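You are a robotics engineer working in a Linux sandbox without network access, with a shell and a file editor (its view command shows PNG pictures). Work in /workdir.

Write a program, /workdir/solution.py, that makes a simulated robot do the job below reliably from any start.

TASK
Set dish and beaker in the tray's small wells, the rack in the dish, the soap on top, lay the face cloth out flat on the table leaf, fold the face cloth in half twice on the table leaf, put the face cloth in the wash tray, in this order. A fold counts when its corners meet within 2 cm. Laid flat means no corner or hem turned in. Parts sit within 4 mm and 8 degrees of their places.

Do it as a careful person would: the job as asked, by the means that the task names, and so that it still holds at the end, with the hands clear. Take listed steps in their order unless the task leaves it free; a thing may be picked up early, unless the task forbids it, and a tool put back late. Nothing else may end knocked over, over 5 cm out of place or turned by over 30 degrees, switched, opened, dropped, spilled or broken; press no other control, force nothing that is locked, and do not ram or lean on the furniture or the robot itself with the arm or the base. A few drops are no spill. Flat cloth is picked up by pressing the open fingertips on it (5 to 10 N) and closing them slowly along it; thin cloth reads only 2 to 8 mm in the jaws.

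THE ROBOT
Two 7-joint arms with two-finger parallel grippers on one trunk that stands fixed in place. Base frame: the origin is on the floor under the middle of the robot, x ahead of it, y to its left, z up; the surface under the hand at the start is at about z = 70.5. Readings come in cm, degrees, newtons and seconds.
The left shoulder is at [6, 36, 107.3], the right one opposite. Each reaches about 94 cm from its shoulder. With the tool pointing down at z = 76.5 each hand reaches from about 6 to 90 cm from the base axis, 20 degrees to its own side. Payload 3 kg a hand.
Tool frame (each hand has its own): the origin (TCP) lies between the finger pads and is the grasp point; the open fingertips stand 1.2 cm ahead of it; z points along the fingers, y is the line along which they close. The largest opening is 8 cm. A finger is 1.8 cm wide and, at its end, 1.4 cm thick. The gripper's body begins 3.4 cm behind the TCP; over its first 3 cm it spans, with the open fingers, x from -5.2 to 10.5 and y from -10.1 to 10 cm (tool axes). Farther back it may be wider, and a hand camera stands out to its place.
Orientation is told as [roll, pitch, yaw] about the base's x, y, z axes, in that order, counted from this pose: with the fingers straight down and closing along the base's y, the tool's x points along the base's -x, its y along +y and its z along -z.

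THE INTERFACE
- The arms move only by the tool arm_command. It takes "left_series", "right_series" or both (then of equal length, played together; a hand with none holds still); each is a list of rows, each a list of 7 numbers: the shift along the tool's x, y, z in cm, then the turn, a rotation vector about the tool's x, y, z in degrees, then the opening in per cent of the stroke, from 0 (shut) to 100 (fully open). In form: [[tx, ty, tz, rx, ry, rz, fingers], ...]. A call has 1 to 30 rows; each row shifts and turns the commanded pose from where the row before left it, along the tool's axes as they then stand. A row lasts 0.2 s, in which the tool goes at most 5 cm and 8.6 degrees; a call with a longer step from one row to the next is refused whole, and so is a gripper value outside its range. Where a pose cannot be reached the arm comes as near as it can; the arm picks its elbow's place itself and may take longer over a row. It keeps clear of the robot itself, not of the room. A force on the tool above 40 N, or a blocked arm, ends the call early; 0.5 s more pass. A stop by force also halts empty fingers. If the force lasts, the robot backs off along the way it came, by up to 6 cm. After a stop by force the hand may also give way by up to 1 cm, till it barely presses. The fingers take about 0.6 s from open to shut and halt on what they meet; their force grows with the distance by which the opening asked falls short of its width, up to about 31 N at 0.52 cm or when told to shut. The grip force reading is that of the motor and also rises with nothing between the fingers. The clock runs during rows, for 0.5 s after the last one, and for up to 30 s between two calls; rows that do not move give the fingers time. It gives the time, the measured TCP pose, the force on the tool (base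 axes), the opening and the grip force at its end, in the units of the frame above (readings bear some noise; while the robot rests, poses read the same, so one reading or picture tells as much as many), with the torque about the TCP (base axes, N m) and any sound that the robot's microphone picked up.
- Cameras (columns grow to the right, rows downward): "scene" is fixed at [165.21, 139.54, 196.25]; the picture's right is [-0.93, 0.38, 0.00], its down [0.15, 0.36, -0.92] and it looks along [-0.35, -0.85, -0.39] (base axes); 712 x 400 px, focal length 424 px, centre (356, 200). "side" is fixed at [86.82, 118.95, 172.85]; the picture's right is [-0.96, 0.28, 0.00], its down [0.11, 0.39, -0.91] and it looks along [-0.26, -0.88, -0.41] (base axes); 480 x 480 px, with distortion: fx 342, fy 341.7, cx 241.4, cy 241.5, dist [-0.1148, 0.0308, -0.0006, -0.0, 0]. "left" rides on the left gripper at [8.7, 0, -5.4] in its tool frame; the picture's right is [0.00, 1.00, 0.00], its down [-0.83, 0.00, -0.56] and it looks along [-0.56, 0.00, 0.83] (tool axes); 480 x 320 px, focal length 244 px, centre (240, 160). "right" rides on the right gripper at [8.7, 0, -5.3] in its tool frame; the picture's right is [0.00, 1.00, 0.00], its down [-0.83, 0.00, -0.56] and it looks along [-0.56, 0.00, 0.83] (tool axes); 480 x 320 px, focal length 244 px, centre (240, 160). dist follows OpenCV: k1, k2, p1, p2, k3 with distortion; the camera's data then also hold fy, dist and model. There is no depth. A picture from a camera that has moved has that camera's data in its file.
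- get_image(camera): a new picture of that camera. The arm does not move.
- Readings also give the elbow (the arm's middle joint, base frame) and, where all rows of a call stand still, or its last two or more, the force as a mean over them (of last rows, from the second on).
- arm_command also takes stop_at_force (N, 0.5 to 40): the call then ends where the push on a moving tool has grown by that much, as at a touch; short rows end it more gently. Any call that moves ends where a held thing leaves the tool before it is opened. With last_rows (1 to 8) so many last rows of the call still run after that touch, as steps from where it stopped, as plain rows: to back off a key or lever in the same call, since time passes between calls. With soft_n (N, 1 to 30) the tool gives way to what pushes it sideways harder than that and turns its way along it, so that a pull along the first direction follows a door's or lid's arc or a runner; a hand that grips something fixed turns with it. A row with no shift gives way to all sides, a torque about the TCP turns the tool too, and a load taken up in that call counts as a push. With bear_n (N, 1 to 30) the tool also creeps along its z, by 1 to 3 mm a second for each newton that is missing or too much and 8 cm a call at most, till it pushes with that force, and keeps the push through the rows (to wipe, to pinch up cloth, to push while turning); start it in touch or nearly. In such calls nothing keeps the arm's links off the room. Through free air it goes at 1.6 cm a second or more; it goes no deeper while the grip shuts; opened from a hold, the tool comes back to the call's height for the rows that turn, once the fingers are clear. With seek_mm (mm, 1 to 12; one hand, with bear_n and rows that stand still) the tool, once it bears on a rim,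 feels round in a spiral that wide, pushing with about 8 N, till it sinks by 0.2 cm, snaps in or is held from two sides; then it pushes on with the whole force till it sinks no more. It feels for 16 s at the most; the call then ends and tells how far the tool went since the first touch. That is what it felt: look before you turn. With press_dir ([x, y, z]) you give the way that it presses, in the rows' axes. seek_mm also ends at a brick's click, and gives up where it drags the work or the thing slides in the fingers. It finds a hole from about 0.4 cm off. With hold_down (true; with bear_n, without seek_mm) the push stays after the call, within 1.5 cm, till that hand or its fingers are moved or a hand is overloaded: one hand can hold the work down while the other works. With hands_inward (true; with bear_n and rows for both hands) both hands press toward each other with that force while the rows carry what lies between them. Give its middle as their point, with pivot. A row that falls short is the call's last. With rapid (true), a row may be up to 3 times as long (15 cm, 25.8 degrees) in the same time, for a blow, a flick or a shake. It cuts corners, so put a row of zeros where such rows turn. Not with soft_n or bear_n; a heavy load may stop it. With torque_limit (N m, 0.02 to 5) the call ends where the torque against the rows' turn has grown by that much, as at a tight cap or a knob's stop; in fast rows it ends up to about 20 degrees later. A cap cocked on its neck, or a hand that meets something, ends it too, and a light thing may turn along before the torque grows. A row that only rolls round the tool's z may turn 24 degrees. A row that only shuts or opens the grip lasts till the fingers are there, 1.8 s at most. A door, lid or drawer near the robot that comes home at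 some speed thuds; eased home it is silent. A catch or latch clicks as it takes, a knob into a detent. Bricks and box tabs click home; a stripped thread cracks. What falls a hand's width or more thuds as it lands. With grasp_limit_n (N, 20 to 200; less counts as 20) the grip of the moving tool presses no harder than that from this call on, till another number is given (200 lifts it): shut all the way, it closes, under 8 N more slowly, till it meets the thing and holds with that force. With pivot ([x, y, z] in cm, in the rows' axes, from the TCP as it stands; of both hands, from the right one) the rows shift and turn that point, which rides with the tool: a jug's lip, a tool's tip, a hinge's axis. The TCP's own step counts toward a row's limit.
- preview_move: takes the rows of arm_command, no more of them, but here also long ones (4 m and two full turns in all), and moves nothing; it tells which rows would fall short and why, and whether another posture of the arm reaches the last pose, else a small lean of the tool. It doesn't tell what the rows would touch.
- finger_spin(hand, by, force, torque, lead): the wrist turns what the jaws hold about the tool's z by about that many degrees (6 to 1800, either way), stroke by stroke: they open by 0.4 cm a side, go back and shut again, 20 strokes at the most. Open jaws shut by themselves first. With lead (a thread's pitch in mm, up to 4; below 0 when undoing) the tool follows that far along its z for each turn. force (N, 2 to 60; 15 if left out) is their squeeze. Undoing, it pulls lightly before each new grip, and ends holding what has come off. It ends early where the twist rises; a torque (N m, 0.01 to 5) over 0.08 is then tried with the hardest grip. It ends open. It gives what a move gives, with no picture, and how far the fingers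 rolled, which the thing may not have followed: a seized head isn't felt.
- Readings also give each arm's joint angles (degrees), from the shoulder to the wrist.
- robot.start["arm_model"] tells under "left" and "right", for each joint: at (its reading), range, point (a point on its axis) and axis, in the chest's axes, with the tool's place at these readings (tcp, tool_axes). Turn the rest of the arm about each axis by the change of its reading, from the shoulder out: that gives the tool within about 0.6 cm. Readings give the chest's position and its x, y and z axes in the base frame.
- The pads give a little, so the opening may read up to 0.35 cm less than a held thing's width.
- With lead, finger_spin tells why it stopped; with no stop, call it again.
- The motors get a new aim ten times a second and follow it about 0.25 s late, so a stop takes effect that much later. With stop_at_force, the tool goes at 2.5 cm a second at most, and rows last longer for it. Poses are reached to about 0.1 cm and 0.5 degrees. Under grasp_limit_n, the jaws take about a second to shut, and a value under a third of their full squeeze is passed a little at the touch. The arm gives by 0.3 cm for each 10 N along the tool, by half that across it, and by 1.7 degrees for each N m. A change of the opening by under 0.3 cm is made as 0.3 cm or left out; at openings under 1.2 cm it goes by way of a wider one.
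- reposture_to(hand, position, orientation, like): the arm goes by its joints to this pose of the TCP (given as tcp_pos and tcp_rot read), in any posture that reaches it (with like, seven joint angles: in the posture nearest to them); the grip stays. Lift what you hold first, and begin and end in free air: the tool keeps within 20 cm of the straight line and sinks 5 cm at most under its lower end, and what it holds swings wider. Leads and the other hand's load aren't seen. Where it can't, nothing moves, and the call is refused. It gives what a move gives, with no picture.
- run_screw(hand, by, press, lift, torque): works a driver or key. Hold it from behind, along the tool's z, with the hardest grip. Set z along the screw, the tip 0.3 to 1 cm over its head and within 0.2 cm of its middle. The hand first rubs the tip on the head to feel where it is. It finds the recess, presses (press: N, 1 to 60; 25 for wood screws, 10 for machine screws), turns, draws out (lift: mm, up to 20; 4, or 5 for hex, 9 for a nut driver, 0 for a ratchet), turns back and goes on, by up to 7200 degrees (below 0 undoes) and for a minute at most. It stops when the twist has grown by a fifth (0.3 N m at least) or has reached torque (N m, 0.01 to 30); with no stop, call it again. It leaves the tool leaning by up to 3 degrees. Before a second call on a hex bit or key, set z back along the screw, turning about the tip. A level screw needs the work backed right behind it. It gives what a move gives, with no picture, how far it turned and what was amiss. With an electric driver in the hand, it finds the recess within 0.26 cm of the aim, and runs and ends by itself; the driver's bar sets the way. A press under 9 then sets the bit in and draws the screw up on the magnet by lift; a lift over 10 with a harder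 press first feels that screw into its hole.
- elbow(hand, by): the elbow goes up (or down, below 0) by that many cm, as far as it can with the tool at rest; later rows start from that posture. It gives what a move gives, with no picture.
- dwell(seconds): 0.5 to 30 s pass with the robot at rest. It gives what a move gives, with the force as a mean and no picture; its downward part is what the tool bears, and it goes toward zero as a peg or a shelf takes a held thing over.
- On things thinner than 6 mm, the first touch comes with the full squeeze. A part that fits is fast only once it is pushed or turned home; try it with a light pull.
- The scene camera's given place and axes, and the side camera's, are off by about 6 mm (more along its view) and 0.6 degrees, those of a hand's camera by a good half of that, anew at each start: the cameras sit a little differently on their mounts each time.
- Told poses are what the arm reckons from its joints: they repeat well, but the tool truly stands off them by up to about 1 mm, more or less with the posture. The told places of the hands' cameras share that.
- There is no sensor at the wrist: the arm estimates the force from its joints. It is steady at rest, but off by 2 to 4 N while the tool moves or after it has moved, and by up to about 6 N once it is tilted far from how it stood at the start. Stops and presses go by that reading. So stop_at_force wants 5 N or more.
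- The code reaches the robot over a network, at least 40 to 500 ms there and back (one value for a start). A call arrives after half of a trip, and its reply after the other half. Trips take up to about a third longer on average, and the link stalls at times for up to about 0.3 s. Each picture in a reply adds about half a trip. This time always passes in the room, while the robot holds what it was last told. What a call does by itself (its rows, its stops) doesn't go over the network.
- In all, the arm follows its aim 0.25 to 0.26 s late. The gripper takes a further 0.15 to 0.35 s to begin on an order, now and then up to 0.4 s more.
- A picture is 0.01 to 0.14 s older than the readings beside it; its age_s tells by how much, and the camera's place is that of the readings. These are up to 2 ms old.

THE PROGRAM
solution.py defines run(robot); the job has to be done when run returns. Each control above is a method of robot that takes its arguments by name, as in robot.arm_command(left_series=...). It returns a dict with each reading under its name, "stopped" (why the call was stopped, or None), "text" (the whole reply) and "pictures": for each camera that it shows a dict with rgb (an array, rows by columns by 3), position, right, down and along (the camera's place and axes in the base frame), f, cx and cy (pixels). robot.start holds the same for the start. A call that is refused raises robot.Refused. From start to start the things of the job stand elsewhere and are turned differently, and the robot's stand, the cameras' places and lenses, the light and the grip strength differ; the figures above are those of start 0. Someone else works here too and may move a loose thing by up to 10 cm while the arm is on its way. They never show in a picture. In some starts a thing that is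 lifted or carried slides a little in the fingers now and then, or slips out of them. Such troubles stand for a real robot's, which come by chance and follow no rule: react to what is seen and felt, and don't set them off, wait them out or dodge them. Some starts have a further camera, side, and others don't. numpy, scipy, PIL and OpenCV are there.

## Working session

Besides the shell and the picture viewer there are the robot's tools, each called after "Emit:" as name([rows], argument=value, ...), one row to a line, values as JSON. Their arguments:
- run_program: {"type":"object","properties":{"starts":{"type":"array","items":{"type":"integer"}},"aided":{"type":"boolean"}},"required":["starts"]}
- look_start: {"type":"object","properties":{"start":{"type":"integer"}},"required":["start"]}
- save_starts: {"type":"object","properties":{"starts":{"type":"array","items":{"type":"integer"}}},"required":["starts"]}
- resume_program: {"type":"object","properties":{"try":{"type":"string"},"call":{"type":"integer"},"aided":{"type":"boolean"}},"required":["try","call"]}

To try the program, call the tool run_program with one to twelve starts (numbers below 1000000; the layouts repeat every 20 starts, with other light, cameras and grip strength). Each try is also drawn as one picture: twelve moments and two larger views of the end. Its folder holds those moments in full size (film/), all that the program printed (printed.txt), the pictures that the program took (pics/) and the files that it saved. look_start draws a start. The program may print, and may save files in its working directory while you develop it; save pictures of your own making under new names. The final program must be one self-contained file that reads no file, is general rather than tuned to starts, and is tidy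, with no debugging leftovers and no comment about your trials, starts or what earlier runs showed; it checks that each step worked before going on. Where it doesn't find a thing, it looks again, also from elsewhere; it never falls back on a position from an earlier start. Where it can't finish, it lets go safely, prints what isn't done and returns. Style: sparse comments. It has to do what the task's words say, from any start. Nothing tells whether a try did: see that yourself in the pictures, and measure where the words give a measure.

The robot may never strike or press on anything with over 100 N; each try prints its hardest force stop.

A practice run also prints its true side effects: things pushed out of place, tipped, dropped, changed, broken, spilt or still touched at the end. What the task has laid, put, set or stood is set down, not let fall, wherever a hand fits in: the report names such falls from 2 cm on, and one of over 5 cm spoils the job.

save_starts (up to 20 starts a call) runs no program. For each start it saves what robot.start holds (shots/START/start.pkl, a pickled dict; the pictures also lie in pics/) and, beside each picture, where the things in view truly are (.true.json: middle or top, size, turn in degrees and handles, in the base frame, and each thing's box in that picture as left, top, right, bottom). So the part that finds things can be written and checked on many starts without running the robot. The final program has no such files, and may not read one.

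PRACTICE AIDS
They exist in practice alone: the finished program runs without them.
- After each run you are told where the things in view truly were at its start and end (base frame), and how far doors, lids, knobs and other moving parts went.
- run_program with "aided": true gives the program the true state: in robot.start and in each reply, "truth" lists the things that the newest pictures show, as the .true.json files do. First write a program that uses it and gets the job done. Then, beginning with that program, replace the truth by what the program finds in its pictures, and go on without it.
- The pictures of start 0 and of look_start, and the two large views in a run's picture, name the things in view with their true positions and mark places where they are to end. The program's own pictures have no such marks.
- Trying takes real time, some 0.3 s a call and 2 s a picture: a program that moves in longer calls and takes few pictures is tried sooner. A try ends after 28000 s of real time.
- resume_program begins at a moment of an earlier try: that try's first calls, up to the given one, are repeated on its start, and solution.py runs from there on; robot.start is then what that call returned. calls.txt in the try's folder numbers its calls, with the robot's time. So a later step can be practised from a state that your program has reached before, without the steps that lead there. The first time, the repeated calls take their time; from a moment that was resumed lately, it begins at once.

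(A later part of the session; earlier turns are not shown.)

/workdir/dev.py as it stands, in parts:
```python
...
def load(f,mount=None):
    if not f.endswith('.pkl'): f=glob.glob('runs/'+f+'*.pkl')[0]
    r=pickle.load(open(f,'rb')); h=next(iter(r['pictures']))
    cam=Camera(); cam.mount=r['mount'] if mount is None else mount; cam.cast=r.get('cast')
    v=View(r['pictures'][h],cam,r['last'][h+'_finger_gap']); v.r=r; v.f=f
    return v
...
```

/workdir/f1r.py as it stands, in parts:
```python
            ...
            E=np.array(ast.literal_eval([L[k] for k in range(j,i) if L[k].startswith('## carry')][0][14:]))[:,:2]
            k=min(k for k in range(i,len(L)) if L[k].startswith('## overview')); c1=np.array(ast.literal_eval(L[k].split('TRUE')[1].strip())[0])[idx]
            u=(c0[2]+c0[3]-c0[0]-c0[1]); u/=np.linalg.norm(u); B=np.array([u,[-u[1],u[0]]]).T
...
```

```bash
cd /workdir && grep -n -B3 -A3 'force\|stopp' runs/046_start59/log.txt | grep -v stop_at_force | head -0; grep -n 'N\b' runs/046_start59/log.txt | cut -c1-330 | head; echo; grep -n '## fold_again' runs/046_start59/log.txt; awk '/## fold_once/{f=1} f{print} /## fold_again/{exit}' runs/046_start59/log.txt | cut -c1-260
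```

```text
314:  t458 pinch-grip 5 {'bear_n': 7} ('l', [72.03, 2.9, 72.39], [-0.2, 0.0, -125.9], [-0.3, -0.2, 4.0], 3.24) ('r', [77.85, -19.67, 71.73], [0.1, 0.0, 149.9], [0.1, 0.0, -0.7], 2.64) stopped in row 4 (right hand): the force on the tool passed its limit at 40 N (the reading

228:## fold_again True t335
## fold_once True t306
  t311 travel-move 16  ('l', [68.2, 11.64, 100.5], [-25.6, 34.3, 0.5], [0.3, 2.0, 0.8], 7.97) ('r', [68.16, -16.65, 100.47], [25.9, 34.2, -0.3], [-1.0, 0.4, 0.2], 7.97) 
look 44 left overview-views_of 
look 45 right overview-views_of 
## overview n45 area 451 [[51.5, 12.5], [51.9, -17.7], [66.4, -17.9], [66.5, 12.3]] [30.1, 14.5, 30.3, 15.0] misfit 0.5 ruck 0.0 stage 1 TRUE ([[52.3, 12.6, 70.8], [51.9, -17.2, 71.1], [52.0, -17.5, 72.0], [51.8, 12.2, 72.0]], 0.51)
  t315 travel-move 13  ('l', [40.05, 52.04, 99.63], [-0.5, -0.2, -0.3], [0.9, -0.6, 1.5], 7.97) ('r', [58.87, 9.86, 82.02], [-0.1, 0.0, -0.8], [1.0, -1.9, 0.3], 4.18) 
look 46 right take_side-close_up 
  t317 pinch-move 5  ('r', [58.95, 9.61, 75.54], [-0.1, 0.1, -0.8], [1.0, 0.0, -1.2], 4.18) 
  t318 pinch-move 5 {'stop_at_force': 12} ('r', [58.95, 9.65, 73.07], [0.0, 0.0, -0.8], [0.3, -1.8, 0.3], 4.18) 
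  t320 pinch-grip 5 {'bear_n': 7} ('r', [59.02, 9.73, 72.41], [-0.1, 0.0, -0.8], [-0.2, -1.5, 6.3], 4.18) 
  t322 pinch-grip 6 {'bear_n': 7} ('r', [59.02, 8.22, 72.36], [0.4, -0.4, -0.8], [0.0, 2.4, 7.3], 1.78) 
  t329 pinch-grip 3 {'bear_n': 7} ('r', [59.05, 8.17, 72.38], [0.3, -0.3, -0.8], [1.2, 0.9, 7.2], 0.72) 
## take_side True 0.72 [59.05, 8.17, 72.38]
look 47 right fold_again-carry 
## held ([[53.9, 11.7, 71.0], [51.8, -16.9, 71.1], [51.9, -17.2, 72.0], [53.3, 11.9, 72.8]], 0.47)
  t333 carry-move 15  ('r', [59.01, -13.44, 76.18], [45.0, 0.6, -0.8], [0.3, -0.7, 0.7], 0.38) 
## carry True [[59.0, -13.4, 76.2]]
look 48 right fold_again-carry 
## over ([[47.2, -1.8, 70.9], [51.8, -16.9, 71.1], [51.9, -17.2, 72.0], [52.0, -10.4, 75.2]], 0.33)
  t334 let_go-grip 1  ('r', [59.03, -13.45, 76.17], [45.0, 0.6, -0.8], [-0.2, -1.1, 0.1], 3.38) 
  t336 shift-move 5  ('r', [59.03, -13.47, 83.18], [45.0, 0.6, -0.8], [-1.6, -0.4, -0.2], 3.38) 
## fold_again True t335
```

```bash
cd /workdir && grep -n -B14 -A3 'carry False' runs/046_start68/log.txt | cut -c1-330
```

```text
179-## best_pair 0.6 {'left': '(57.4,8.5 a85 f0.0)', 'right': '(43.1,-16.0 a93 f0.0)'} ['(60.7,-23.9 a164 f5.1)', '(65.3,-24.3 a92 f1.1)', '(57.4,8.5 a85 f0.0)', '(43.1,-16.0 a93 f0.0)']
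180-  t245 travel-move 18  ('l', [56.94, 6.18, 80.04], [0.1, 0.0, -103.9], [1.5, 0.1, 0.8], 3.78) ('r', [45.17, -15.15, 79.99], [0.0, -0.2, 22.1], [-0.1, -0.6, -1.6], 3.78) 
181-look 41 left take_corners-close_up 
182-look 42 right take_corners-close_up 
183-  t247 pinch-move 4  ('l', [56.82, 6.28, 75.12], [0.0, -0.1, -103.3], [-1.0, 1.1, -1.3], 3.78) ('r', [45.09, -15.26, 75.14], [0.0, 0.1, 23.3], [-1.1, -0.7, 0.1], 3.78) 
184-  t248 pinch-move 5 {'stop_at_force': 12} ('l', [56.75, 6.22, 72.69], [-0.1, 0.0, -103.8], [1.0, -1.1, 0.7], 3.78) ('r', [45.1, -15.36, 72.62], [0.0, 0.0, 23.3], [-0.5, 0.8, -1.4], 3.78) 
185-  t250 pinch-grip 5 {'bear_n': 7} ('l', [56.86, 6.16, 72.05], [0.1, -0.1, -103.8], [-1.3, 1.9, 6.7], 3.78) ('r', [45.16, -15.29, 72.01], [0.1, -0.2, 23.3], [-3.2, 0.4, 7.5], 3.78) 
186-  t252 pinch-grip 6 {'bear_n': 7} ('l', [56.7, 5.85, 72.07], [-0.1, -0.3, -103.8], [-0.6, 2.5, 6.0], 1.32) ('r', [45.65, -14.48, 71.99], [0.0, -0.3, 23.2], [-1.4, -3.7, 8.0], 1.34) 
187-  t258 pinch-grip 3 {'bear_n': 7} ('l', [56.67, 5.72, 72.05], [0.1, -0.2, -103.6], [0.0, 1.5, 6.9], 0.42) ('r', [45.64, -14.4, 71.99], [-0.1, -0.5, 23.2], [1.0, -1.4, 6.8], 0.36) 
188-## take_corners True {'left': ('(57.4,8.5 a85 f0.0)', 0.42), 'right': ('(43.1,-16.0 a93 f0.0)', 0.36)}
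189-  t262 carry-move 23  ('l', [69.26, 2.36, 96.5], [3.0, -9.5, -73.2], [-0.3, 0.2, -1.0], 0.42) ('r', [64.34, -19.25, 96.43], [0.1, 0.4, 34.7], [-2.0, 0.0, -0.8], 0.0) stopped in row 14 (right hand): the held thing left the tool; the commanded pose is now th
190-  t265 carry-move 11  ('l', [69.21, -1.64, 75.17], [3.0, -9.6, -73.2], [-0.3, 1.2, 2.5], 0.42) 
191-  t266 let_go-grip 1  ('l', [69.18, -1.63, 75.07], [3.1, -9.6, -73.3], [-0.2, 0.1, 2.2], 3.02) ('r', [64.3, -19.25, 96.44], [0.1, 0.3, 34.6], [-2.2, -0.1, -1.6], 3.0) 
192-  t267 shift-move 5  ('l', [69.27, -1.58, 82.02], [3.0, -9.6, -73.2], [0.2, 0.6, -0.1], 3.02) ('r', [64.37, -19.24, 103.46], [0.1, 0.3, 34.6], [-1.1, -1.2, -1.4], 3.0) 
193:## carry False [[69.3, -1.6, 82.0], [64.4, -19.2, 103.5]]
194-## lay True t267
195-  t271 travel-move 15  ('l', [64.4, 4.56, 100.54], [-25.8, 34.0, 0.0], [-1.0, 0.4, -0.9], 8.01) ('r', [64.34, -23.63, 100.44], [26.1, 34.2, 0.0], [-1.1, -1.2, 0.5], 7.98) 
196-look 43 left overview-views_of 
```

```bash
cd /workdir && sed -i "s/            k=min(k for k in range(i,len(L)) if L\[k\].startswith('## overview')); c1/            if not any(x.startswith('## overview') for x in L[i:]): continue\n            k=min(k for k in range(i,len(L)) if L[k].startswith('## overview')); c1/" f1r.py && python3 f1r.py 045 046 | sed 's/ k .*G/ G/' ; sed -n 306,318p runs/046_start59/log.txt | cut -c1-420
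```

```text
045_48 sw 0 c 0 a-1 [28.8,29.5,29.8,29.3] gc [-3.1,-1.7,-3.1,1.5] en [4.5,-1.7,4.6,0.3] res [0.1,-0.5,0.7,-1.0] G [0.47, 0.44]
045_48 sw 0 c 0 a-2 [28.8,29.2,29.9,29.2] gc [-3.2,-1.9,-3.1,1.5] en [4.3,-1.6,4.3,0.8] res [-0.6,0.1,-0.1,-0.8] G [0.47, 0.44]
045_40 sw 0 c 1 a0 [28.9,29.3,29.9,29.6] gc [-3.3,-1.6,-3.2,1.6] en [4.7,-1.2,4.4,0.8] res [0.2,0.1,0.6,-0.6] G [0.42, 0.61]
045_43 sw 0 c 1 a-1 [28.9,29.8,29.9,29.2] gc [-3.1,-1.7,-2.9,1.9] en [4.5,-1.7,5.3,0.7] res [0.0,-0.5,0.9,-0.9] G [0.42, 0.42]
045_45 sw 0 c 1 a-1 [29.2,29.5,30.0,29.1] gc [-3.1,-1.5,-2.9,1.9] en [4.4,-1.9,5.0,0.7] res [-0.3,-1.0,1.6,-1.4] G [0.78, 0.47]
046_54 sw 1 c 0 a0 [29.8,29.3,28.8,29.6] gc [-3.2,-1.6,-3.2,1.8] en [4.5,-2.7,4.3,1.7] res [-0.3,-1.0,1.2,-0.6] G [0.42, 0.46]
046_63 sw 1 c 0 a1 [29.9,29.5,28.7,29.1] gc [-2.9,-1.7,-3.2,1.8] en [4.6,-2.6,4.7,1.9] res [0.1,-0.8,1.1,-0.2] G [0.41, 0.48]
046_73 sw 1 c 0 a-0 [29.9,29.3,28.8,29.6] gc [-2.9,-1.8,-3.3,1.9] en [5.0,-2.6,4.4,2.1] res [0.5,-0.7,0.8,-0.2] G [0.41, 0.46]
045_41 sw 1 c 1 a3 [29.7,28.5,28.9,29.5] gc [-3.3,-1.7,-2.9,2.2] en [4.7,-2.8,3.9,1.8] res [-0.8,-1.0,0.3,-1.0] G [0.66, 0.74]
045_42 sw 1 c 1 a-0 [29.8,29.4,28.8,29.2] gc [-3.1,-1.7,-3.1,1.7] en [4.6,-2.5,4.8,1.9] res [-0.5,-0.4,-0.1,-0.3] G [0.42, 0.43]
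045_46 sw 1 c 1 a-1 [29.8,29.4,29.3,29.3] gc [-3.3,-1.7,-3.5,2.0] en [4.4,-2.2,4.4,1.8] res [-0.5,-0.6,-0.1,-0.3] G [0.45, 0.62]
045_47 sw 1 c 1 a-0 [29.7,29.3,28.9,29.3] gc [-3.2,-1.7,-3.1,2.3] en [4.8,-2.5,4.7,2.3] res [-0.3,-0.4,-0.2,-0.2] G [0.43, 0.41]
045_49 sw 1 c 1 a-1 [29.8,29.2,29.0,29.6] gc [-3.2,-1.8,-3.0,1.8] en [4.8,-2.5,4.6,1.7] res [-0.4,-0.5,-0.1,-0.4] G [0.45, 0.66]
045_50 sw 1 c 1 a1 [29.9,29.9,29.2,29.2] gc [-3.2,-1.8,-2.9,1.9] en [4.4,-2.5,5.3,1.8] res [-0.4,-0.4,0.4,-0.1] G [0.7, 0.64]
045_52 sw 1 c 1 a-1 [29.7,29.1,28.8,29.2] gc [-3.1,-1.6,-3.1,1.8] en [4.5,-2.5,4.5,1.8] res [-0.5,-0.6,0.0,-0.5] G [0.47, 0.44]
046_55 sw 1 c 1 a-0 [29.7,29.2,28.8,29.4] gc [-3.4,-1.7,-3.0,2.1] en [4.6,-2.7,4.8,1.9] res [-0.6,-0.7,0.3,-0.3] G [0.54, 0.66]
046_56 sw 1 c 1 a5 [29.8,26.5,28.6,29.4] gc [-3.2,-1.8,-2.2,2.2] en [4.8,-2.4,2.9,2.7] res [6.2,-0.7,2.4,-0.3] G [0.49, 0.46]
046_57 sw 1 c 1 a-0 [29.8,29.4,28.9,29.1] gc [-3.1,-1.6,-3.1,1.8] en [4.5,-2.5,4.7,1.7] res [-0.8,-0.6,0.1,-0.2] G [0.71, 0.47]
046_58 sw 1 c 1 a0 [29.8,29.2,29.0,29.5] gc [-3.1,-1.7,-3.0,2.2] en [4.8,-2.5,4.5,2.1] res [-0.5,-0.6,-0.0,-0.4] G [0.44, 0.46]
046_59 sw 1 c 1 a-1 [29.8,29.5,28.9,29.0] gc [-3.3,-1.8,-3.1,1.6] en [4.2,-2.7,4.8,1.7] res [-0.5,-0.4,0.1,-0.3] G [0.72, 0.72]
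046_64 sw 1 c 1 a1 [30.0,29.3,29.1,29.5] gc [-3.0,-1.6,-3.0,1.7] en [4.8,-2.6,4.7,1.6] res [-0.6,-0.7,0.5,-0.4] G [0.51, 0.62]
046_65 sw 1 c 1 a1 [30.0,29.6,28.8,29.0] gc [-3.0,-1.7,-3.0,1.7] en [4.4,-2.5,5.1,2.0] res [-0.4,-0.3,0.3,-0.0] G [0.44, 0.39]
look 62 right overview-views_of 
## overview n62 area 351 [[66.1, 7.2], [63.6, -20.1], [80.3, -21.5], [77.6, 0.9]] [27.5, 16.8, 22.6, 13.2] misfit 2.3 ruck 20.3 stage None TRUE ([[65.4, 5.1, 71.3], [66.8, -12.7, 70.8], [65.6, -19.9, 70.8], [62.2, -21.4, 71.5]], 0.39)
## best_pair 2.5 {'left': '(73.3,5.2 a111 f1.5)', 'right': '(79.4,-21.6 a82 f0.1)'} ['(62.5,-21.6 a41 f4.9)', '(79.4,-21.6 a82 f0.1)', '(80.4,-11.0 a139 f3.0)', '(73.3,5.2 a111 f1.5)', '(65.4,5.3 a88 f0.2)']
  t451 travel-move 21  ('l', [72.09, 3.32, 80.07], [0.0, -0.3, -122.9], [0.9, -0.3, 0.5], 3.26) ('r', [78.01, -19.99, 79.99], [0.0, 0.3, 132.8], [-0.4, -0.3, -1.7], 3.34) 
look 63 left take_corners-close_up 
look 64 right take_corners-close_up 
  t453 pinch-move 4  ('l', [72.01, 2.82, 75.15], [0.1, 0.2, -125.9], [0.4, -1.1, 0.9], 3.26) ('r', [77.93, -19.63, 75.16], [0.0, -0.3, 150.1], [0.3, -1.5, 0.3], 3.34) 
  t455 pinch-move 6 {'stop_at_force': 12} ('l', [72.0, 2.92, 72.7], [0.1, 0.2, -125.9], [-0.4, -0.6, 3.0], 3.26) ('r', [77.88, -19.72, 72.65], [-0.2, 0.1, 150.0], [0.4, -0.7, 1.3], 3.36) 
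  t458 pinch-grip 5 {'bear_n': 7} ('l', [72.03, 2.9, 72.39], [-0.2, 0.0, -125.9], [-0.3, -0.2, 4.0], 3.24) ('r', [77.85, -19.67, 71.73], [0.1, 0.0, 149.9], [0.1, 0.0, -0.7], 2.64) stopped in row 4 (right hand): the force on the tool passed its limit at 40 N (the reading
  t459 shift-move 5  ('l', [72.09, 2.91, 79.35], [-0.3, 0.0, -125.9], [-0.5, -1.1, -0.4], 3.26) ('r', [77.87, -19.63, 78.7], [0.2, -0.1, 149.9], [-0.5, -0.2, -1.2], 3.19) 
## take_corners False {'left': ('(73.3,5.2 a111 f1.5)', 3.26), 'right': ('(79.4,-21.6 a82 f0.1)', 3.19)}
  t461 travel-move 6  ('l', [71.83, 3.04, 79.98], [-0.1, 0.1, -123.2], [-0.2, 0.0, 2.0], 3.96) ('r', [77.78, -19.71, 80.1], [0.0, 0.1, 132.7], [0.2, -1.5, 0.8], 4.01) 
look 65 left take_corners-close_up 
```

```bash
cd /workdir && for f in runs/0{06,26,27,39,45,46}_*/log.txt; do awk -v f=$f '/## parts done/{exit} /## overview/{exit} /left the tool|put_down|passed its limit/{print f, substr($0,1,210)}' $f; done | grep -v 'start60' | cut -c6-260; ls runs | sed 's/_.*//' | sort | uniq -c | tail -25 | tr '\n' ' '
```

```text
006_start4/log.txt   t154 carry-move 16  ('l', [57.13, 0.07, 76.81], [0.0, -0.3, -95.3], [-1.8, -0.7, 1.6], 0.0) stopped in row 6 (left hand): the held thing left the tool; the commanded pose is now the 
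006_start9/log.txt   t154 carry-move 4  ('r', [64.65, -27.65, 76.41], [-0.1, 0.2, 163.2], [1.2, -1.9, -0.7], 3.16) stopped in row 4 (right hand): the held thing left the tool; the commanded pose is now the
006_start9/log.txt   t181 carry-move 25  ('r', [65.06, -24.54, 76.33], [-6.6, -0.2, 129.0], [1.1, -2.7, 1.6], 1.05) stopped in row 6 (right hand): the held thing left the tool; the commanded pose is now the
026_start28/log.txt   t123 carry-move 7  ('r', [59.16, -22.0, 76.24], [-0.3, -0.2, 4.2], [0.8, -0.1, -3.1], 2.9) stopped in row 5 (right hand): the held thing left the tool; the commanded pose is now the
039_start34/log.txt   t157 carry-move 27  ('l', [46.57, 29.22, 76.36], [0.1, 0.1, 38.5], [0.6, 0.1, 0.7], 0.63) stopped in row 8 (left hand): the held thing left the tool; the commanded pose is now the 
039_start35/log.txt   t61 carry-move 9  ('l', [58.33, -0.14, 76.41], [0.1, -0.2, -90.2], [-0.4, -1.8, -0.1], 0.74) stopped in row 1 (left hand): the held thing left the tool; the commanded pose is now the 
039_start35/log.txt   t95 carry-move 4  ('l', [59.61, -5.87, 76.29], [-0.2, 0.3, -89.6], [-0.9, -0.6, -0.6], 3.53) stopped in row 4 (left hand): the held thing left the tool; the commanded pose is now the 
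045_start40/log.txt   t170 carry-move 20  ('l', [60.83, 14.86, 76.31], [0.0, -0.5, -64.5], [0.2, -0.5, 0.2], 0.0) stopped in row 11 (left hand): the held thing left the tool; the commanded pose is now the
045_start43/log.txt   t162 carry-move 4  ('l', [69.43, -4.7, 76.39], [-0.2, 0.2, 179.6], [-0.4, 1.0, -0.5], 3.53) stopped in row 4 (left hand): the held thing left the tool; the commanded pose is now the 
045_start43/log.txt   t192 carry-move 19  ('l', [65.96, 6.09, 76.46], [-0.1, -0.1, -31.3], [0.6, 0.3, -1.3], 0.0) stopped in row 5 (left hand): the held thing left the tool; the commanded pose is now the 
045_start46/log.txt   t41 carry-move 11  ('l', [71.56, 29.05, 76.37], [0.0, -0.2, -90.1], [-1.1, -0.7, 0.8], 0.0) stopped in row 7 (left hand): the held thing left the tool; the commanded pose is now the 
045_start50/log.txt   t138 carry-move 4  ('l', [50.41, -4.68, 76.42], [0.0, -0.4, -112.0], [0.1, 0.2, -0.6], 3.2) stopped in row 4 (left hand): the held thing left the tool; the commanded pose is now the 
045_start50/log.txt   t165 carry-move 4  ('l', [50.38, -4.79, 76.42], [0.3, -0.1, -112.7], [0.0, -0.1, -1.5], 3.18) stopped in row 4 (left hand): the held thing left the tool; the commanded pose is now the 
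046_start54/log.txt   t125 carry-move 18  ('l', [50.01, 18.56, 76.42], [0.2, -0.5, -81.3], [-1.2, 0.5, -0.8], 2.32) stopped in row 8 (left hand): the held thing left the tool; the commanded pose is now the 
      1 022       1 023       1 024       1 025      10 026      10 027       1 028       1 029       1 030       1 031       1 032       1 033       1 034       1 035       1 036       1 037       1 038      12 039       1 040       1 041       1 042       1 043       1 044      12 045      12 046 
```

```bash
cd /workdir && grep -h '^misfit' runs/0{27,39,45,46}_*/log.txt | awk '{print $2, $4}' | python3 -c "
import sys,collections,numpy as np
d=collections.defaultdict(list)
for l in sys.stdin:
    n,v=l.split()[:2]
    d[n].append(float(v) if v!='None' else -1)
for n,v in d.items(): print(n,len(v),sorted(v)[:3],sorted(v)[-22:])
"; sed -n 1,200p runs/046_start60/log.txt | grep -v '^look' | cut -c1-230 | sed -n 8,60p
```

```text
dish 60 [-1, 2.15, 2.15] [2.15, 2.15, 2.15, 2.15, 2.16, 2.16, 2.16, 2.16, 2.16, 2.16, 2.17, 2.36, 2.36, 2.37, 2.39, 2.4, 2.4, 2.41, 2.42, 2.42, 2.43, 2.78]
beaker 44 [5.49, 5.5, 5.7] [5.7, 5.7, 5.7, 5.7, 5.7, 5.7, 5.7, 5.7, 5.7, 5.7, 5.7, 5.7, 5.7, 5.7, 5.7, 5.7, 5.7, 5.7, 5.7, 5.7, 5.7, 6.0]
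rack 44 [1.69, 1.7, 1.7] [1.7, 1.7, 1.7, 1.7, 1.7, 1.7, 1.7, 1.7, 1.7, 1.71, 1.71, 1.71, 1.71, 1.71, 1.71, 2.11, 2.22, 2.26, 2.3, 2.35, 2.43, 2.46]
soap 44 [1.53, 1.54, 1.54] [1.55, 1.55, 1.55, 1.55, 1.55, 1.55, 1.55, 1.55, 1.55, 1.55, 1.55, 1.55, 1.55, 1.55, 1.55, 1.56, 1.56, 1.56, 1.56, 1.56, 1.57, 1.77]
  t34 travel-move 13  ('r', [70.05, 0.35, 92.43], [0.1, 5.9, 89.8], [-2.6, 4.6, 1.8], 8.0) 
survey ('tray', [59.44, 31.57, 70.5], 0.2) ('dish', [74.44, 4.3, 70.5], 156.5) ('beaker', [71.51, 16.05, 70.5], 7.1) ('rack', [69.25, -13.08, 70.5], 6.3) ('soap', [65.0, 6.01, 70.5], 90.2)
  t40 travel-move 15  ('l', [71.57, 16.03, 85.53], [0.1, 0.1, -82.8], [0.7, 0.3, -1.1], 8.0) ('r', [39.91, -51.98, 99.87], [0.1, 0.0, 0.1], [-0.9, 2.8, 0.1], 8.0) 
  t42 pick-move 4  ('l', [71.58, 16.07, 81.46], [0.1, 0.1, -82.8], [-0.4, 0.6, -1.0], 6.59) 
  t44 pick-move 2  ('l', [71.55, 16.16, 81.54], [-0.1, -0.3, -82.8], [0.2, 0.6, -1.4], 6.59) 
  t48 <genexpr>-move 11 {'stop_at_force': 7} ('l', [71.54, 16.14, 76.19], [0.1, 0.2, -82.8], [0.4, 0.5, -1.2], 6.59) 
  t50 pick-grip 4  ('l', [71.55, 16.15, 76.19], [0.1, 0.1, -83.2], [0.9, 1.1, -0.9], 5.29) 
  t52 carry-move 4  ('l', [71.5, 16.2, 80.58], [0.1, 0.2, -83.2], [0.3, 0.1, -3.2], 5.29) 
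  t55 carry-move 9  ('l', [54.36, 32.41, 80.75], [0.0, 0.0, -90.0], [0.2, 1.0, -0.8], 5.29) 
  t58 lower-move 10 {'stop_at_force': 6} ('l', [54.43, 32.44, 76.8], [0.1, 0.1, -90.0], [0.0, 0.2, 1.8], 5.29) 
  t60 release-grip 3  ('l', [54.45, 32.44, 76.67], [0.0, 0.1, -90.0], [1.0, 0.4, -0.3], 6.4) 
  t62 release-move 4  ('l', [54.39, 32.43, 80.2], [0.0, 0.1, -90.0], [2.0, -0.1, -0.7], 6.4) 
  t64 shift-move 3  ('l', [54.38, 32.39, 86.45], [0.0, 0.1, -90.0], [1.2, 1.0, -1.0], 8.0) 
  t67 travel-move 11  ('l', [74.53, 4.38, 79.95], [0.0, 0.2, -23.3], [0.7, 0.8, -0.3], 8.0) 
  t70 pick-move 4  ('l', [74.6, 4.3, 75.97], [0.0, -0.3, -23.4], [0.7, 0.3, 0.0], 6.99) 
  t72 pick-move 2  ('l', [74.52, 4.22, 75.81], [0.0, 0.3, -22.3], [0.2, 1.0, -0.5], 6.99) 
  t74 <genexpr>-move 7 {'stop_at_force': 7} ('l', [74.55, 4.35, 72.72], [0.0, -0.3, -22.8], [0.2, 0.2, -0.3], 6.99) 
  t77 pick-grip 4  ('l', [74.53, 4.3, 72.75], [0.1, -0.3, -22.8], [0.1, 0.2, -0.4], 5.8) 
  t79 carry-move 4  ('l', [74.55, 4.32, 76.58], [0.1, -0.3, -22.9], [1.2, 0.5, -2.3], 5.8) 
  t83 carry-move 13  ('l', [69.71, 35.63, 76.43], [-0.1, -0.4, -89.7], [1.8, 0.5, -0.9], 5.8) 
  t85 insert-move 3 {'stop_at_force': 12} ('l', [69.73, 35.62, 75.71], [-0.1, -0.4, -89.6], [0.9, 0.2, -1.7], 5.78) 
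misfit dish 2.15 None
  t87 carry-move 2  ('l', [69.67, 35.63, 77.11], [-0.1, -0.4, -89.6], [-0.6, 1.5, -2.2], 5.78) 
  t89 carry-move 7  ('l', [55.68, 31.57, 77.54], [-0.4, 0.1, -90.0], [3.5, -0.3, 1.4], 5.78) 
  t91 lower-move 17 {'stop_at_force': 6} ('l', [55.7, 31.55, 77.59], [-0.4, 0.1, -90.0], [5.2, -0.3, 1.6], 5.78) stopped in row 3 (left hand): the force on the tool changed by as much as was asked; the c
  t93 lower-move 17 {'stop_at_force': 7} ('l', [55.68, 31.58, 77.61], [-0.7, 0.2, -90.0], [3.8, -0.2, 1.1], 5.78) stopped in row 3 (left hand): the force on the tool changed by as much as was asked; the c
  t95 release-grip 3  ('l', [55.76, 31.61, 77.78], [-1.3, 0.0, -89.9], [2.9, -0.1, 3.4], 6.78) 
  t97 release-move 4  ('l', [55.48, 31.62, 80.98], [-0.2, 0.0, -89.9], [0.6, 0.7, -0.3], 6.83) 
  t99 shift-move 2  ('l', [55.44, 31.51, 85.2], [-0.2, 0.0, -89.9], [1.3, 0.6, -0.3], 8.0) 
  t103 travel-move 14  ('l', [67.64, 31.55, 95.28], [0.2, 33.7, -0.1], [2.2, 0.1, -1.2], 8.0) 
  t106 travel-move 3  ('l', [63.2, 31.51, 89.19], [0.2, 33.9, -0.1], [3.4, 0.2, -0.1], 8.0) 
  t110 travel-move 11  ('l', [55.73, 31.36, 90.72], [-0.3, 12.9, -69.7], [0.5, 0.4, 0.2], 8.0) 
  t117 travel-move 24  ('l', [55.64, 31.62, 80.52], [0.0, -0.3, 90.3], [0.8, 0.1, -0.4], 8.0) 
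  t120 pick-move 4  ('l', [56.55, 31.43, 79.95], [1.4, 0.6, 90.2], [1.9, 0.7, 3.9], 6.97) stopped in row 4 (left hand): the force on the tool passed its limit at 57 N (the readings
  t124 travel-move 15  ('l', [62.93, 31.59, 89.24], [0.3, 33.6, 0.4], [1.5, 0.9, -2.5], 7.98) 
  t128 travel-move 11  ('l', [55.76, 31.34, 90.6], [-0.1, 13.1, -70.4], [0.7, 1.3, -1.6], 7.98) 
  t135 travel-move 24  ('l', [55.82, 31.69, 80.58], [-0.3, 0.0, 90.3], [2.2, -0.6, 0.6], 7.98) 
  t137 pick-move 4  ('l', [56.52, 31.73, 80.01], [2.0, 0.0, 89.5], [-1.6, 0.1, -3.3], 6.97) stopped in row 4 (left hand): the force on the tool passed its limit at 58 N (the readings
  t141 travel-move 15  ('l', [63.03, 31.66, 89.44], [-0.6, 32.1, -0.3], [0.9, -0.5, -2.3], 7.96) 
  t145 travel-move 11  ('l', [55.86, 31.33, 90.65], [-0.1, 13.3, -69.9], [0.9, 1.7, -2.0], 7.96) 
  t153 travel-move 24  ('l', [55.78, 31.57, 80.56], [0.0, 0.0, 89.7], [1.1, -0.2, 1.2], 7.94) 
  t155 pick-move 4  ('l', [56.74, 31.62, 80.24], [1.0, 0.4, 89.5], [2.3, 1.0, 3.7], 6.99) stopped in row 4 (left hand): the force on the tool passed its limit at 47 N (the readings
  t159 travel-move 15  ('l', [63.08, 31.69, 89.19], [0.1, 33.5, 0.1], [1.9, 0.1, -1.7], 8.0) 
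  t164 travel-move 11  ('l', [55.8, 31.28, 90.71], [0.0, 13.1, -70.3], [1.1, 0.2, -1.2], 8.0) 
  t171 travel-move 24  ('l', [55.85, 31.63, 80.56], [0.0, 0.0, 90.1], [2.5, 0.8, 2.7], 7.98) 
  t173 pick-move 4  ('l', [56.85, 31.63, 80.22], [1.1, -0.1, 90.0], [2.7, 1.5, 4.7], 6.95) stopped in row 4 (left hand): the force on the tool passed its limit at 59 N (the readings
  t177 travel-move 15  ('l', [63.07, 31.7, 89.08], [-0.3, 33.3, 0.1], [2.0, 1.0, -2.0], 7.98) 
  t181 travel-move 11  ('l', [55.75, 31.34, 90.71], [-0.1, 13.2, -70.5], [0.4, 1.6, -2.4], 7.98) 
  t188 travel-move 23  ('l', [55.89, 31.59, 80.59], [-0.2, 0.0, 88.9], [2.1, 1.0, 3.4], 7.96) 
  t191 pick-move 4  ('l', [56.85, 31.66, 80.31], [0.7, 0.0, 89.2], [2.9, 1.8, 4.3], 6.93) stopped in row 4 (left hand): the force on the tool passed its limit at 54 N (the readings
  t195 travel-move 15  ('l', [63.12, 31.63, 89.26], [-0.1, 33.8, -0.2], [1.9, 0.0, -1.6], 7.96) 
  t199 travel-move 11  ('l', [55.98, 31.33, 90.64], [0.0, 13.0, -69.9], [0.9, 0.8, -1.6], 7.96) 
  t206 travel-move 23  ('l', [55.96, 31.6, 80.61], [-0.2, -0.2, 88.3], [1.0, 0.0, 0.4], 7.96) 
```

```bash
cd /workdir && for f in runs/0{06,26,27,39,45,46}_*/printed.txt; do grep -H '^find' $f | cut -c6-100 | sed 's/printed.txt://' | head -4; done; cat > moved.py <<'EOF'
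import glob,pickle,numpy as np,sys
for d in sorted(sum([glob.glob('runs/'+a+'*') for a in sys.argv[1:]],[])):
    last={}
    for f in sorted(glob.glob(d+'/L*.pkl'))[:45]:
        try: r=pickle.load(open(f,'rb'))
        except Exception: continue
        for t in r['truth']:
            c=t.get('centre') or t.get('top_centre') or t.get('middle')
            if c is None or t['name']=='face cloth': continue
            c=np.array(c[:2])
            if t['name'] in last and np.linalg.norm(c-last[t['name']][0])>1.0 and not any(k in f for k in('misfit','sits')) :
                print(d[5:],t['name'],last[t['name']][0],c,last[t['name']][1],f.split('/')[-1])
            last[t['name']]=(c,f.split('/')[-1])
EOF
python3 moved.py 045 046 | cut -c1-170 | head -70
```

```text
006_start13/find soap [54.8 20.5 73.7] 90 1
006_start15/find beaker [39.1 15.  71.1] 6 0
006_start4/find soap [58.4 -5.4 70.5] 81 0
006_start5/find dish [63.1  8.4 70.5] 80 0
006_start9/find soap [ 64.7 -27.6  70.2] 162 8
006_start9/find soap [ 64.4 -27.7  70.5] 151 0
026_start28/find rack [ 65.4 -21.7  70.5] 15 0
026_start28/find rack [ 64.4 -29.7  70.5] 16 0
026_start33/find rack [ 42.5 -33.7  70.5] 174 0
026_start39/find rack [ 74.3 -23.2  70.5] 96 0
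027_start20/find beaker [65.7 15.3 70.5] -2 0
027_start25/find rack [ 67.6 -16.7  70.5] 94 0
039_start29/find soap [75.4 -5.9 70.5] 0 0
039_start32/find dish [70.6 10.3 70.5] 100 0
039_start34/find beaker [50.9 12.8 70.5] -6 0
039_start34/find dish [40.4 32.3 71.1] 90 0
039_start34/find dish [44.9 29.5 71.9] 57 9
039_start34/find beaker [34.9 40.4 71.1] 3 0
039_start35/find dish [58.4 -0.4 70.5] 89 0
039_start35/find dish [59.7 -5.9 70.5] 90 0
039_start35/find dish [59.7 -5.9 70.5] 90 0
045_start40/find rack [62.6 11.5 71.6] 119 16
045_start43/find rack [69.7 -6.6 70.5] 45 0
045_start43/find rack [69.3 -4.7 70.5] 0 0
045_start43/find rack [67.4  1.2 70.5] 162 0
045_start46/find dish [72.5 21.9 71.4] 91 14
045_start50/find soap [50.6 -4.7 70.5] 68 0
045_start50/find soap [50.2 -4.6 70.5] 67 0
045_start51/find dish [56.9 -1.1 70.5] 89 0
046_start54/find rack [52.3 14.2 70.5] 102 0
046_start56/find dish [65.   2.9 70.5] 95 0
046_start60/find dish [55.7 31.6 71.1] 90 0
046_start60/find dish [55.8 31.6 71.1] 90 0
046_start60/find dish [55.8 31.6 71.1] 90 0
046_start60/find dish [55.8 31.6 71.1] 90 0
046_start68/find rack [ 73.3 -27.1  70.5] 41 0
045_start40 beaker [71.6 15.9] [54.6 32.4] L009_l_shift_part-pick.pkl L010_l_seat-pick.pkl
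045_start40 soap rack [ 69.2 -13.2] [ 63.5 -12.5] L019_r_shift_part-pick.pkl L020_l_seat-pick.pkl
045_start40 soap rack [ 63.5 -12.5] [62.5 11.7] L021_l_seat-pick.pkl L022_l_find-inspect.pkl
045_start41 beaker [61.9 15.4] [54.5 32.4] L009_l_shift_part-pick.pkl L010_l_seat-pick.pkl
045_start41 soap rack [68.  -8.8] [67.4 -6.6] L019_r_shift_part-pick.pkl L020_l_seat-pick.pkl
045_start42 beaker [55.5 19.1] [44.5 37.7] L009_l_shift_part-pick.pkl L010_l_seat-pick.pkl
045_start43 beaker [62.5 16. ] [54.5 32.3] L009_l_shift_part-pick.pkl L010_l_seat-pick.pkl
045_start43 soap rack [72.3 -0.4] [69.7 -6.6] L018_l_seat-pick.pkl L019_l_seat-pick.pkl
045_start43 soap rack [69.7 -6.6] [69.4 -4.7] L023_r_shift_part-pick.pkl L024_l_seat-pick.pkl
045_start43 soap rack [69.3 -4.7] [67.4  1.2] L029_l_seat-pick.pkl L030_l_find-inspect.pkl
045_start45 beaker [60.5  9.2] [49.6 27.3] L009_l_shift_part-pick.pkl L010_l_seat-pick.pkl
045_start45 soap rack [67.4 -9.7] [66.3 -1.6] L019_r_shift_part-pick.pkl L020_l_seat-pick.pkl
045_start46 soap dish [73.8 13.3] [72.5 21.7] L009_l_seat-pick.pkl L010_l_find-inspect.pkl
045_start46 beaker [60.2 21.6] [54.5 37.5] L013_l_shift_part-pick.pkl L014_l_seat-pick.pkl
045_start47 beaker [64.3 11.8] [54.4 32.4] L009_l_shift_part-pick.pkl L010_l_seat-pick.pkl
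045_start47 soap rack [68.9 -9.9] [ 65.4 -10.5] L019_r_shift_part-pick.pkl L020_l_seat-pick.pkl
045_start48 beaker [64.8  5.9] [54.4 22.4] L009_l_shift_part-pick.pkl L010_l_seat-pick.pkl
045_start48 soap rack [ 71.3 -20.7] [ 53.5 -22.6] L019_r_shift_part-pick.pkl L020_l_seat-pick.pkl
045_start49 beaker [65.5 -0.6] [54.5 22.5] L009_l_shift_part-pick.pkl L010_l_seat-pick.pkl
045_start49 soap rack [ 71.1 -10.3] [67.5 -6.5] L019_r_shift_part-pick.pkl L020_l_seat-pick.pkl
045_start49 bar of soap [ 64.7 -27.7] [67.5 -6.5] L025_r_shift_part-pick.pkl L026_l_seat-pick.pkl
045_start51 soap dish [64.5 -1.3] [58.5 -1.2] L009_l_shift_part-pick.pkl L010_l_seat-pick.pkl
045_start51 beaker [57.1 -5.5] [44.5 14.7] L009_l_shift_part-pick.pkl L010_l_seat-pick.pkl
045_start51 soap dish [58.5 -1.2] [56.9 -1.2] L010_l_seat-pick.pkl L011_l_find-inspect.pkl
045_start52 beaker [58.2 20.2] [49.5 37.4] L009_l_shift_part-pick.pkl L010_l_seat-pick.pkl
046_start54 beaker [49.9 18.7] [39.4 37.5] L010_l_shift_part-pick.pkl L011_l_seat-pick.pkl
046_start54 soap rack [61.3  4.8] [52.3 14.2] L020_l_seat-pick.pkl L021_l_find-inspect.pkl
046_start55 beaker [49.5  0.1] [39.4 17.4] L009_l_shift_part-pick.pkl L010_l_seat-pick.pkl
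046_start55 bar of soap [ 46.8 -29.6] [ 46.3 -27.5] L023_r_shift_part-pick.pkl L024_l_seat-pick.pkl
046_start56 soap dish [63.8  8.6] [64.9  2.9] L009_l_shift_part-pick.pkl L010_l_seat-pick.pkl
046_start56 beaker [55.6 10.5] [44.5 27.5] L009_l_shift_part-pick.pkl L010_l_seat-pick.pkl
046_start57 beaker [53.4 19.1] [44.5 37.2] L009_l_shift_part-pick.pkl L010_l_seat-pick.pkl
046_start58 beaker [60.2  8.7] [49.5 27.2] L009_l_shift_part-pick.pkl L010_l_seat-pick.pkl
046_start59 beaker [66.9 15.1] [59.6 32.6] L009_l_shift_part-pick.pkl L010_l_seat-pick.pkl
046_start59 soap rack [ 71.9 -17.9] [62.2 13.5] L019_r_shift_part-pick.pkl L020_l_seat-pick.pkl
046_start60 beaker [71.6 15.9] [54.5 32.2] L009_l_shift_part-pick.pkl L010_l_seat-pick.pkl
046_start60 soap dish [69.8 35.6] [55.7 31.6] L012_l_misfit-misfit.pkl L013_l_follow_tray-inspect.pkl
046_start60 beaker [54.5 32.2] [48.5 32. ] L012_l_misfit-misfit.pkl L013_l_follow_tray-inspect.pkl
046_start60 beaker [48.5 32. ] [61.1 38.2] L016_l_seat-pick.pkl L017_l_find-inspect.pkl
046_start60 beaker [61.1 38.2] [62.1 33.5] L017_l_find-inspect.pkl L018_l_find-inspect.pkl
046_start60 beaker [62.1 33.5] [49.1 32.8] L018_l_find-inspect.pkl L019_l_seat-pick.pkl
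046_start60 beaker [49.1 32.8] [61.4 38.2] L019_l_seat-pick.pkl L020_l_find-inspect.pkl
046_start60 beaker [61.4 38.2] [62.1 33.5] L020_l_find-inspect.pkl L021_l_find-inspect.pkl
046_start60 beaker [62.1 33.5] [49.2 32.8] L021_l_find-inspect.pkl L022_l_seat-pick.pkl
046_start60 beaker [49.2 32.8] [61.4 38.3] L022_l_seat-pick.pkl L023_l_find-inspect.pkl
046_start60 beaker [61.4 38.3] [62.2 33.4] L023_l_find-inspect.pkl L024_l_find-inspect.pkl
046_start60 beaker [62.2 33.4] [49.1 32.9] L024_l_find-inspect.pkl L025_l_seat-pick.pkl
046_start60 beaker [49.1 32.9] [61.5 38.2] L025_l_seat-pick.pkl L026_l_find-inspect.pkl
046_start60 beaker [61.5 38.2] [62.2 33.2] L026_l_find-inspect.pkl L027_l_find-inspect.pkl
046_start60 beaker [62.2 33.2] [49.2 33.1] L027_l_find-inspect.pkl L028_l_seat-pick.pkl
046_start60 beaker [49.2 33.1] [61.7 38.2] L028_l_seat-pick.pkl L029_l_find-inspect.pkl
046_start60 beaker [61.7 38.2] [62.4 33.2] L029_l_find-inspect.pkl L030_l_find-inspect.pkl
046_start60 beaker [62.4 33.2] [49.3 33.3] L030_l_find-inspect.pkl L031_l_seat-pick.pkl
046_start60 beaker [49.3 33.3] [61.8 38.3] L031_l_seat-pick.pkl L032_l_find-inspect.pkl
046_start60 beaker [61.8 38.3] [62.5 33.1] L032_l_find-inspect.pkl L033_l_find-inspect.pkl
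046_start60 beaker [62.5 33.1] [49.4 33.4] L033_l_find-inspect.pkl L034_l_seat-pick.pkl
046_start60 beaker [49.4 33.4] [62.  38.1] L034_l_seat-pick.pkl L035_l_find-inspect.pkl
046_start60 beaker [62.  38.1] [62.5 33. ] L035_l_find-inspect.pkl L036_l_find-inspect.pkl
046_start60 beaker [62.5 33. ] [49.6 33.8] L036_l_find-inspect.pkl L037_l_seat-pick.pkl
046_start60 beaker [49.6 33.8] [62.4 38.1] L037_l_seat-pick.pkl L038_l_find-inspect.pkl
046_start60 beaker [62.4 38.1] [62.7 32.7] L038_l_find-inspect.pkl L039_l_find-inspect.pkl
046_start63 beaker [62.5 16. ] [54.5 32.3] L009_l_shift_part-pick.pkl L010_l_seat-pick.pkl
046_start64 soap rack [ 66.1 -28.9] [ 48.6 -25.5] L018_r_shift_part-pick.pkl L019_l_seat-pick.pkl
046_start65 beaker [60.5  9.2] [49.4 27.5] L009_l_shift_part-pick.pkl L010_l_seat-pick.pkl
046_start65 soap rack [67.4 -9.7] [66.5 -1.4] L019_r_shift_part-pick.pkl L020_l_seat-pick.pkl
046_start68 beaker [64.8  5.9] [54.5 22.4] L009_l_shift_part-pick.pkl L010_l_seat-pick.pkl
046_start68 soap rack [ 71.3 -20.7] [ 73.2 -27. ] L018_r_shift_part-pick.pkl L019_r_shift_part-pick.pkl
046_start68 soap rack [ 73.2 -27. ] [ 53.7 -22.5] L023_r_shift_part-pick.pkl L024_l_seat-pick.pkl
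046_start73 beaker [47.3 -0.5] [39.5 17.4] L009_l_shift_part-pick.pkl L010_l_seat-pick.pkl
```

```bash
cd /workdir && grep -v '^look' runs/045_start51/log.txt | cut -c1-230 | sed -n 8,24p; cat mock.py
```

```text
  t28 travel-move 14  ('r', [58.94, -11.43, 92.6], [0.2, 13.2, 90.0], [0.2, 0.2, -1.1], 8.0) 
survey ('tray', [49.48, 16.56, 70.5], -0.1) ('dish', [64.5, -1.23, 70.5], 90.2) ('beaker', [57.12, -5.41, 70.5], 8.8) ('rack', [60.94, -14.63, 70.5], 81.6) ('soap', [53.55, -23.67, 70.5], 99.7)
  t33 travel-move 15  ('l', [57.33, -5.37, 85.49], [0.0, 0.1, -96.0], [0.8, -0.9, 1.4], 8.0) ('r', [40.02, -52.04, 99.9], [0.2, -0.2, -0.1], [1.4, 1.9, -1.0], 8.0) 
  t34 pick-move 3  ('l', [57.2, -5.37, 81.53], [0.1, 0.0, -96.0], [0.0, -1.6, 2.2], 6.61) 
  t36 pick-move 2  ('l', [57.05, -5.37, 81.55], [0.1, 0.0, -96.5], [0.1, -1.4, 2.2], 6.61) 
  t39 <genexpr>-move 11 {'stop_at_force': 7} ('l', [57.2, -5.41, 76.13], [0.1, 0.0, -96.0], [-0.4, -1.5, 2.7], 6.61) 
  t42 pick-grip 4  ('l', [57.18, -5.4, 76.13], [0.1, 0.0, -96.0], [-0.2, -1.3, 2.6], 5.39) 
  t43 carry-move 4  ('l', [57.21, -5.41, 79.28], [0.1, 0.0, -96.0], [0.8, -0.9, 2.5], 5.34) 
  t46 carry-move 10  ('l', [44.48, 17.68, 79.36], [0.0, -0.2, -90.2], [1.1, -1.9, 0.9], 5.28) 
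  t48 lower-move 7 {'stop_at_force': 6} ('l', [44.51, 17.62, 76.83], [0.1, -0.3, -90.2], [0.8, -0.2, 4.1], 5.28) 
  t49 release-grip 3  ('l', [44.48, 17.6, 76.7], [-0.2, -0.3, -90.2], [0.2, -1.4, 1.4], 6.38) 
  t51 release-move 4  ('l', [44.51, 17.6, 80.23], [-0.2, -0.3, -90.2], [0.1, -0.7, 2.3], 6.38) 
  t53 shift-move 3  ('l', [44.48, 17.57, 86.48], [-0.2, -0.3, -90.2], [0.0, -0.6, 1.9], 8.0) 
  t55 travel-move 8  ('l', [64.59, -1.13, 79.9], [-0.1, 0.2, -89.6], [0.8, -0.4, 1.6], 8.0) 
  t59 travel-move 14  ('l', [64.72, -1.25, 90.66], [-0.2, 12.8, 0.1], [1.1, -2.0, 1.4], 8.0) 
  t62 travel-move 11  ('l', [64.61, -1.52, 90.7], [0.0, 13.0, -70.2], [0.8, -1.5, 1.2], 8.0) 
  t65 travel-move 6  ('l', [56.85, -1.0, 79.84], [-0.3, 0.2, -90.5], [0.1, -0.1, 1.8], 8.0) 
"""offline smoke test of the cloth code: kinematic robot, flat green polygon"""
from dev import *
import sys
class Fake:
    class Refused(Exception): pass
    def __init__(s,poly,rng,flaky=0):
        s.poly=np.array(poly,float); s.rng=rng; s.flaky=flaky; s.layers=1; s.worst=[99,0]; s.t=0
        s.p={h:parked(h)[0].copy() for h in HANDS}; s.a={h:tool_axes() for h in HANDS}; s.g={h:8. for h in HANDS}; s.start=s.state()
    def state(s,stopped=None):
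        d={'stopped':stopped,'text':'','clock':s.t}; sep=dist(s.p['left'],s.p['right'])
        for h in HANDS:
            d[h+'_tcp_pos']=s.p[h].tolist(); d[h+'_tcp_rot']=Rotation.from_matrix(s.a[h]@np.diag([-1.,1,-1])).as_euler('xyz',degrees=True).tolist()
            d[h+'_force']=[0,-SIDE[h]*3*max(sep-25,0)*(s.g[h]<1),0]; d[h+'_finger_gap']=s.g[h]; d[h+'_joint angles']=[0]*7
        return d
    def arm_command(s,left_series=None,right_series=None,**o):
        for h,rows in(('left',left_series),('right',right_series)):
            assert rows is None or 1<=len(rows)<=30
            for r in rows or []:
                assert np.linalg.norm(r[:3])<=5 and np.linalg.norm(r[3:6])<=8.6 and 0<=r[6]<=100,r
                s.p[h]=s.p[h]+s.a[h]@r[:3]; s.a[h]=s.a[h]@Rotation.from_rotvec(r[3:6],degrees=True).as_matrix()
                s.g[h]=max(r[6]*.08,.45*s.layers); st=stretch(h,s.p[h],s.a[h]); s.worst=[min(s.worst[0],st),max(s.worst[1],st)]
                if st>70.5 or st<21.5: s.bad=getattr(s,'bad',set())|{(sys._getframe(3).f_code.co_name,sys._getframe(4).f_code.co_name,h,int(st))}
        s.t+=.2*len(left_series or right_series)+.7
        return s.state('stop' if s.rng.random()<s.flaky else None)
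    def reposture_to(s,hand,position,orientation,like=None):
        s.p[hand]=np.array(position); s.a[hand]=tool_axes(*orientation[::-1]); return s.state()
    def get_image(s,camera):
        a=s.a[camera]; pos=s.p[camera]+a@CAMERA_AT; R,D,A=a@[0,1,0],a@CAMERA_DOWN,a@CAMERA_ALONG
        v,u=np.indices((320,480)); ray=((u-239.5)/244)[...,None]*R+((v-159.5)/244)[...,None]*D+A
        t=(TABLE+.3+(s.layers-1)*.2-pos[2])/np.minimum(ray[...,2],-1e-3); xy=pos[:2]+t[...,None]*ray[...,:2]
        m=cv2.fillPoly(np.zeros((1400,2000),np.uint8),[np.round((s.poly[:,::-1]+(100,0))*10).astype(np.int32)],1)
        g=cv2.remap(m,((xy[...,1]+100)*10).astype(np.float32),(xy[...,0]*10).astype(np.float32),cv2.INTER_NEAREST)>0
        rgb=np.where(g[...,None],[55,105,70],[120,120,120])+s.rng.normal(0,2,(320,480,3))
        return {'pictures':{camera:dict(rgb=rgb.astype(np.uint8),position=pos,right=R,down=D,along=A,f=244,cx=240,cy=160)}}
def rect(c,w,l): return [np.array(c)+d for d in((-w/2,l/2),(-w/2,-l/2),(w/2,-l/2),(w/2,l/2))]
def trial(X,Y,flaky=0,seed=0,folded=None):
    m=np.array([X-10,Y-27]); blob=m+np.array([(-4,11),(-8,8),(-7,0),(-6,-6),(3,-14),(9,-5),(8,4),(3,9)])
    rb=Fake(blob,np.random.default_rng(seed),flaky); ar=Arms(rb); pa=Parts(ar); pa.poses[TRAY]=Pose((X-1,Y,TABLE),0.); pa.leaf_x=X; pa.find_tray=lambda:None; cl=Cloth(ar,pa); acts=[]
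    if folded is not None: rb.poly=np.array(rect(cl.home+folded,15,15))
    def hook(name,after):
        f=getattr(cl,name)
        def g(*a,**k):
            r=f(*a,**k); acts.append(name)
            if r is not False: rb.poly,rb.layers=after(); rb.poly=np.array(rb.poly)
            return r
        setattr(cl,name,g)
    hook('shake_out',lambda:(cl.home+blob-m-(2,6),1)); hook('pull',lambda:(rb.poly+(1,0),1)); hook('lay',lambda:(rect(cl.home,29.4,29.4),1)); hook('fold_once',lambda:(rect(cl.home-(7.5,0),14.9,29.9),2))
    hook('fold_again',lambda:(rect(cl.home-(7.5,7.5),15.2,15.4),4)); hook('stow',lambda:(rect(cl.well,15.3,14.8),4))
    try: cl.put_away()
    except Failed as e: acts.append(str(e))
    try:
        rb.poly=np.array(rect(cl.home-(7.5,7.5),13,13.5)); cl.middle=cl.home; cl.brush(cl.overview(4)); pa.sits=lambda s:True; pa.confirm(BEAKER); pa.confirm(SOAP); ar.opening['left']=0; ar.withdraw()
    except Failed as e: acts.append(str(e))
    print(X,Y,' '.join(a[:6] for a in acts),np.round(rb.worst,1),int(rb.t),sorted({b[:3] for b in getattr(rb,'bad',[])}))
if __name__=='__main__':
    for X,Y in((45.5,16.5),(45.5,36.5),(60.5,36.5),(65.5,31.5),(60.5,21.5)): trial(X,Y)
    for k in range(2): trial(55.5,26.5,.05,k)
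    for X,Y in((45.5,16.5),(45.5,36.5),(65.5,31.5)):
        for f in((-7.5,-7.5),(-4,28)): trial(X,Y,folded=f)
```

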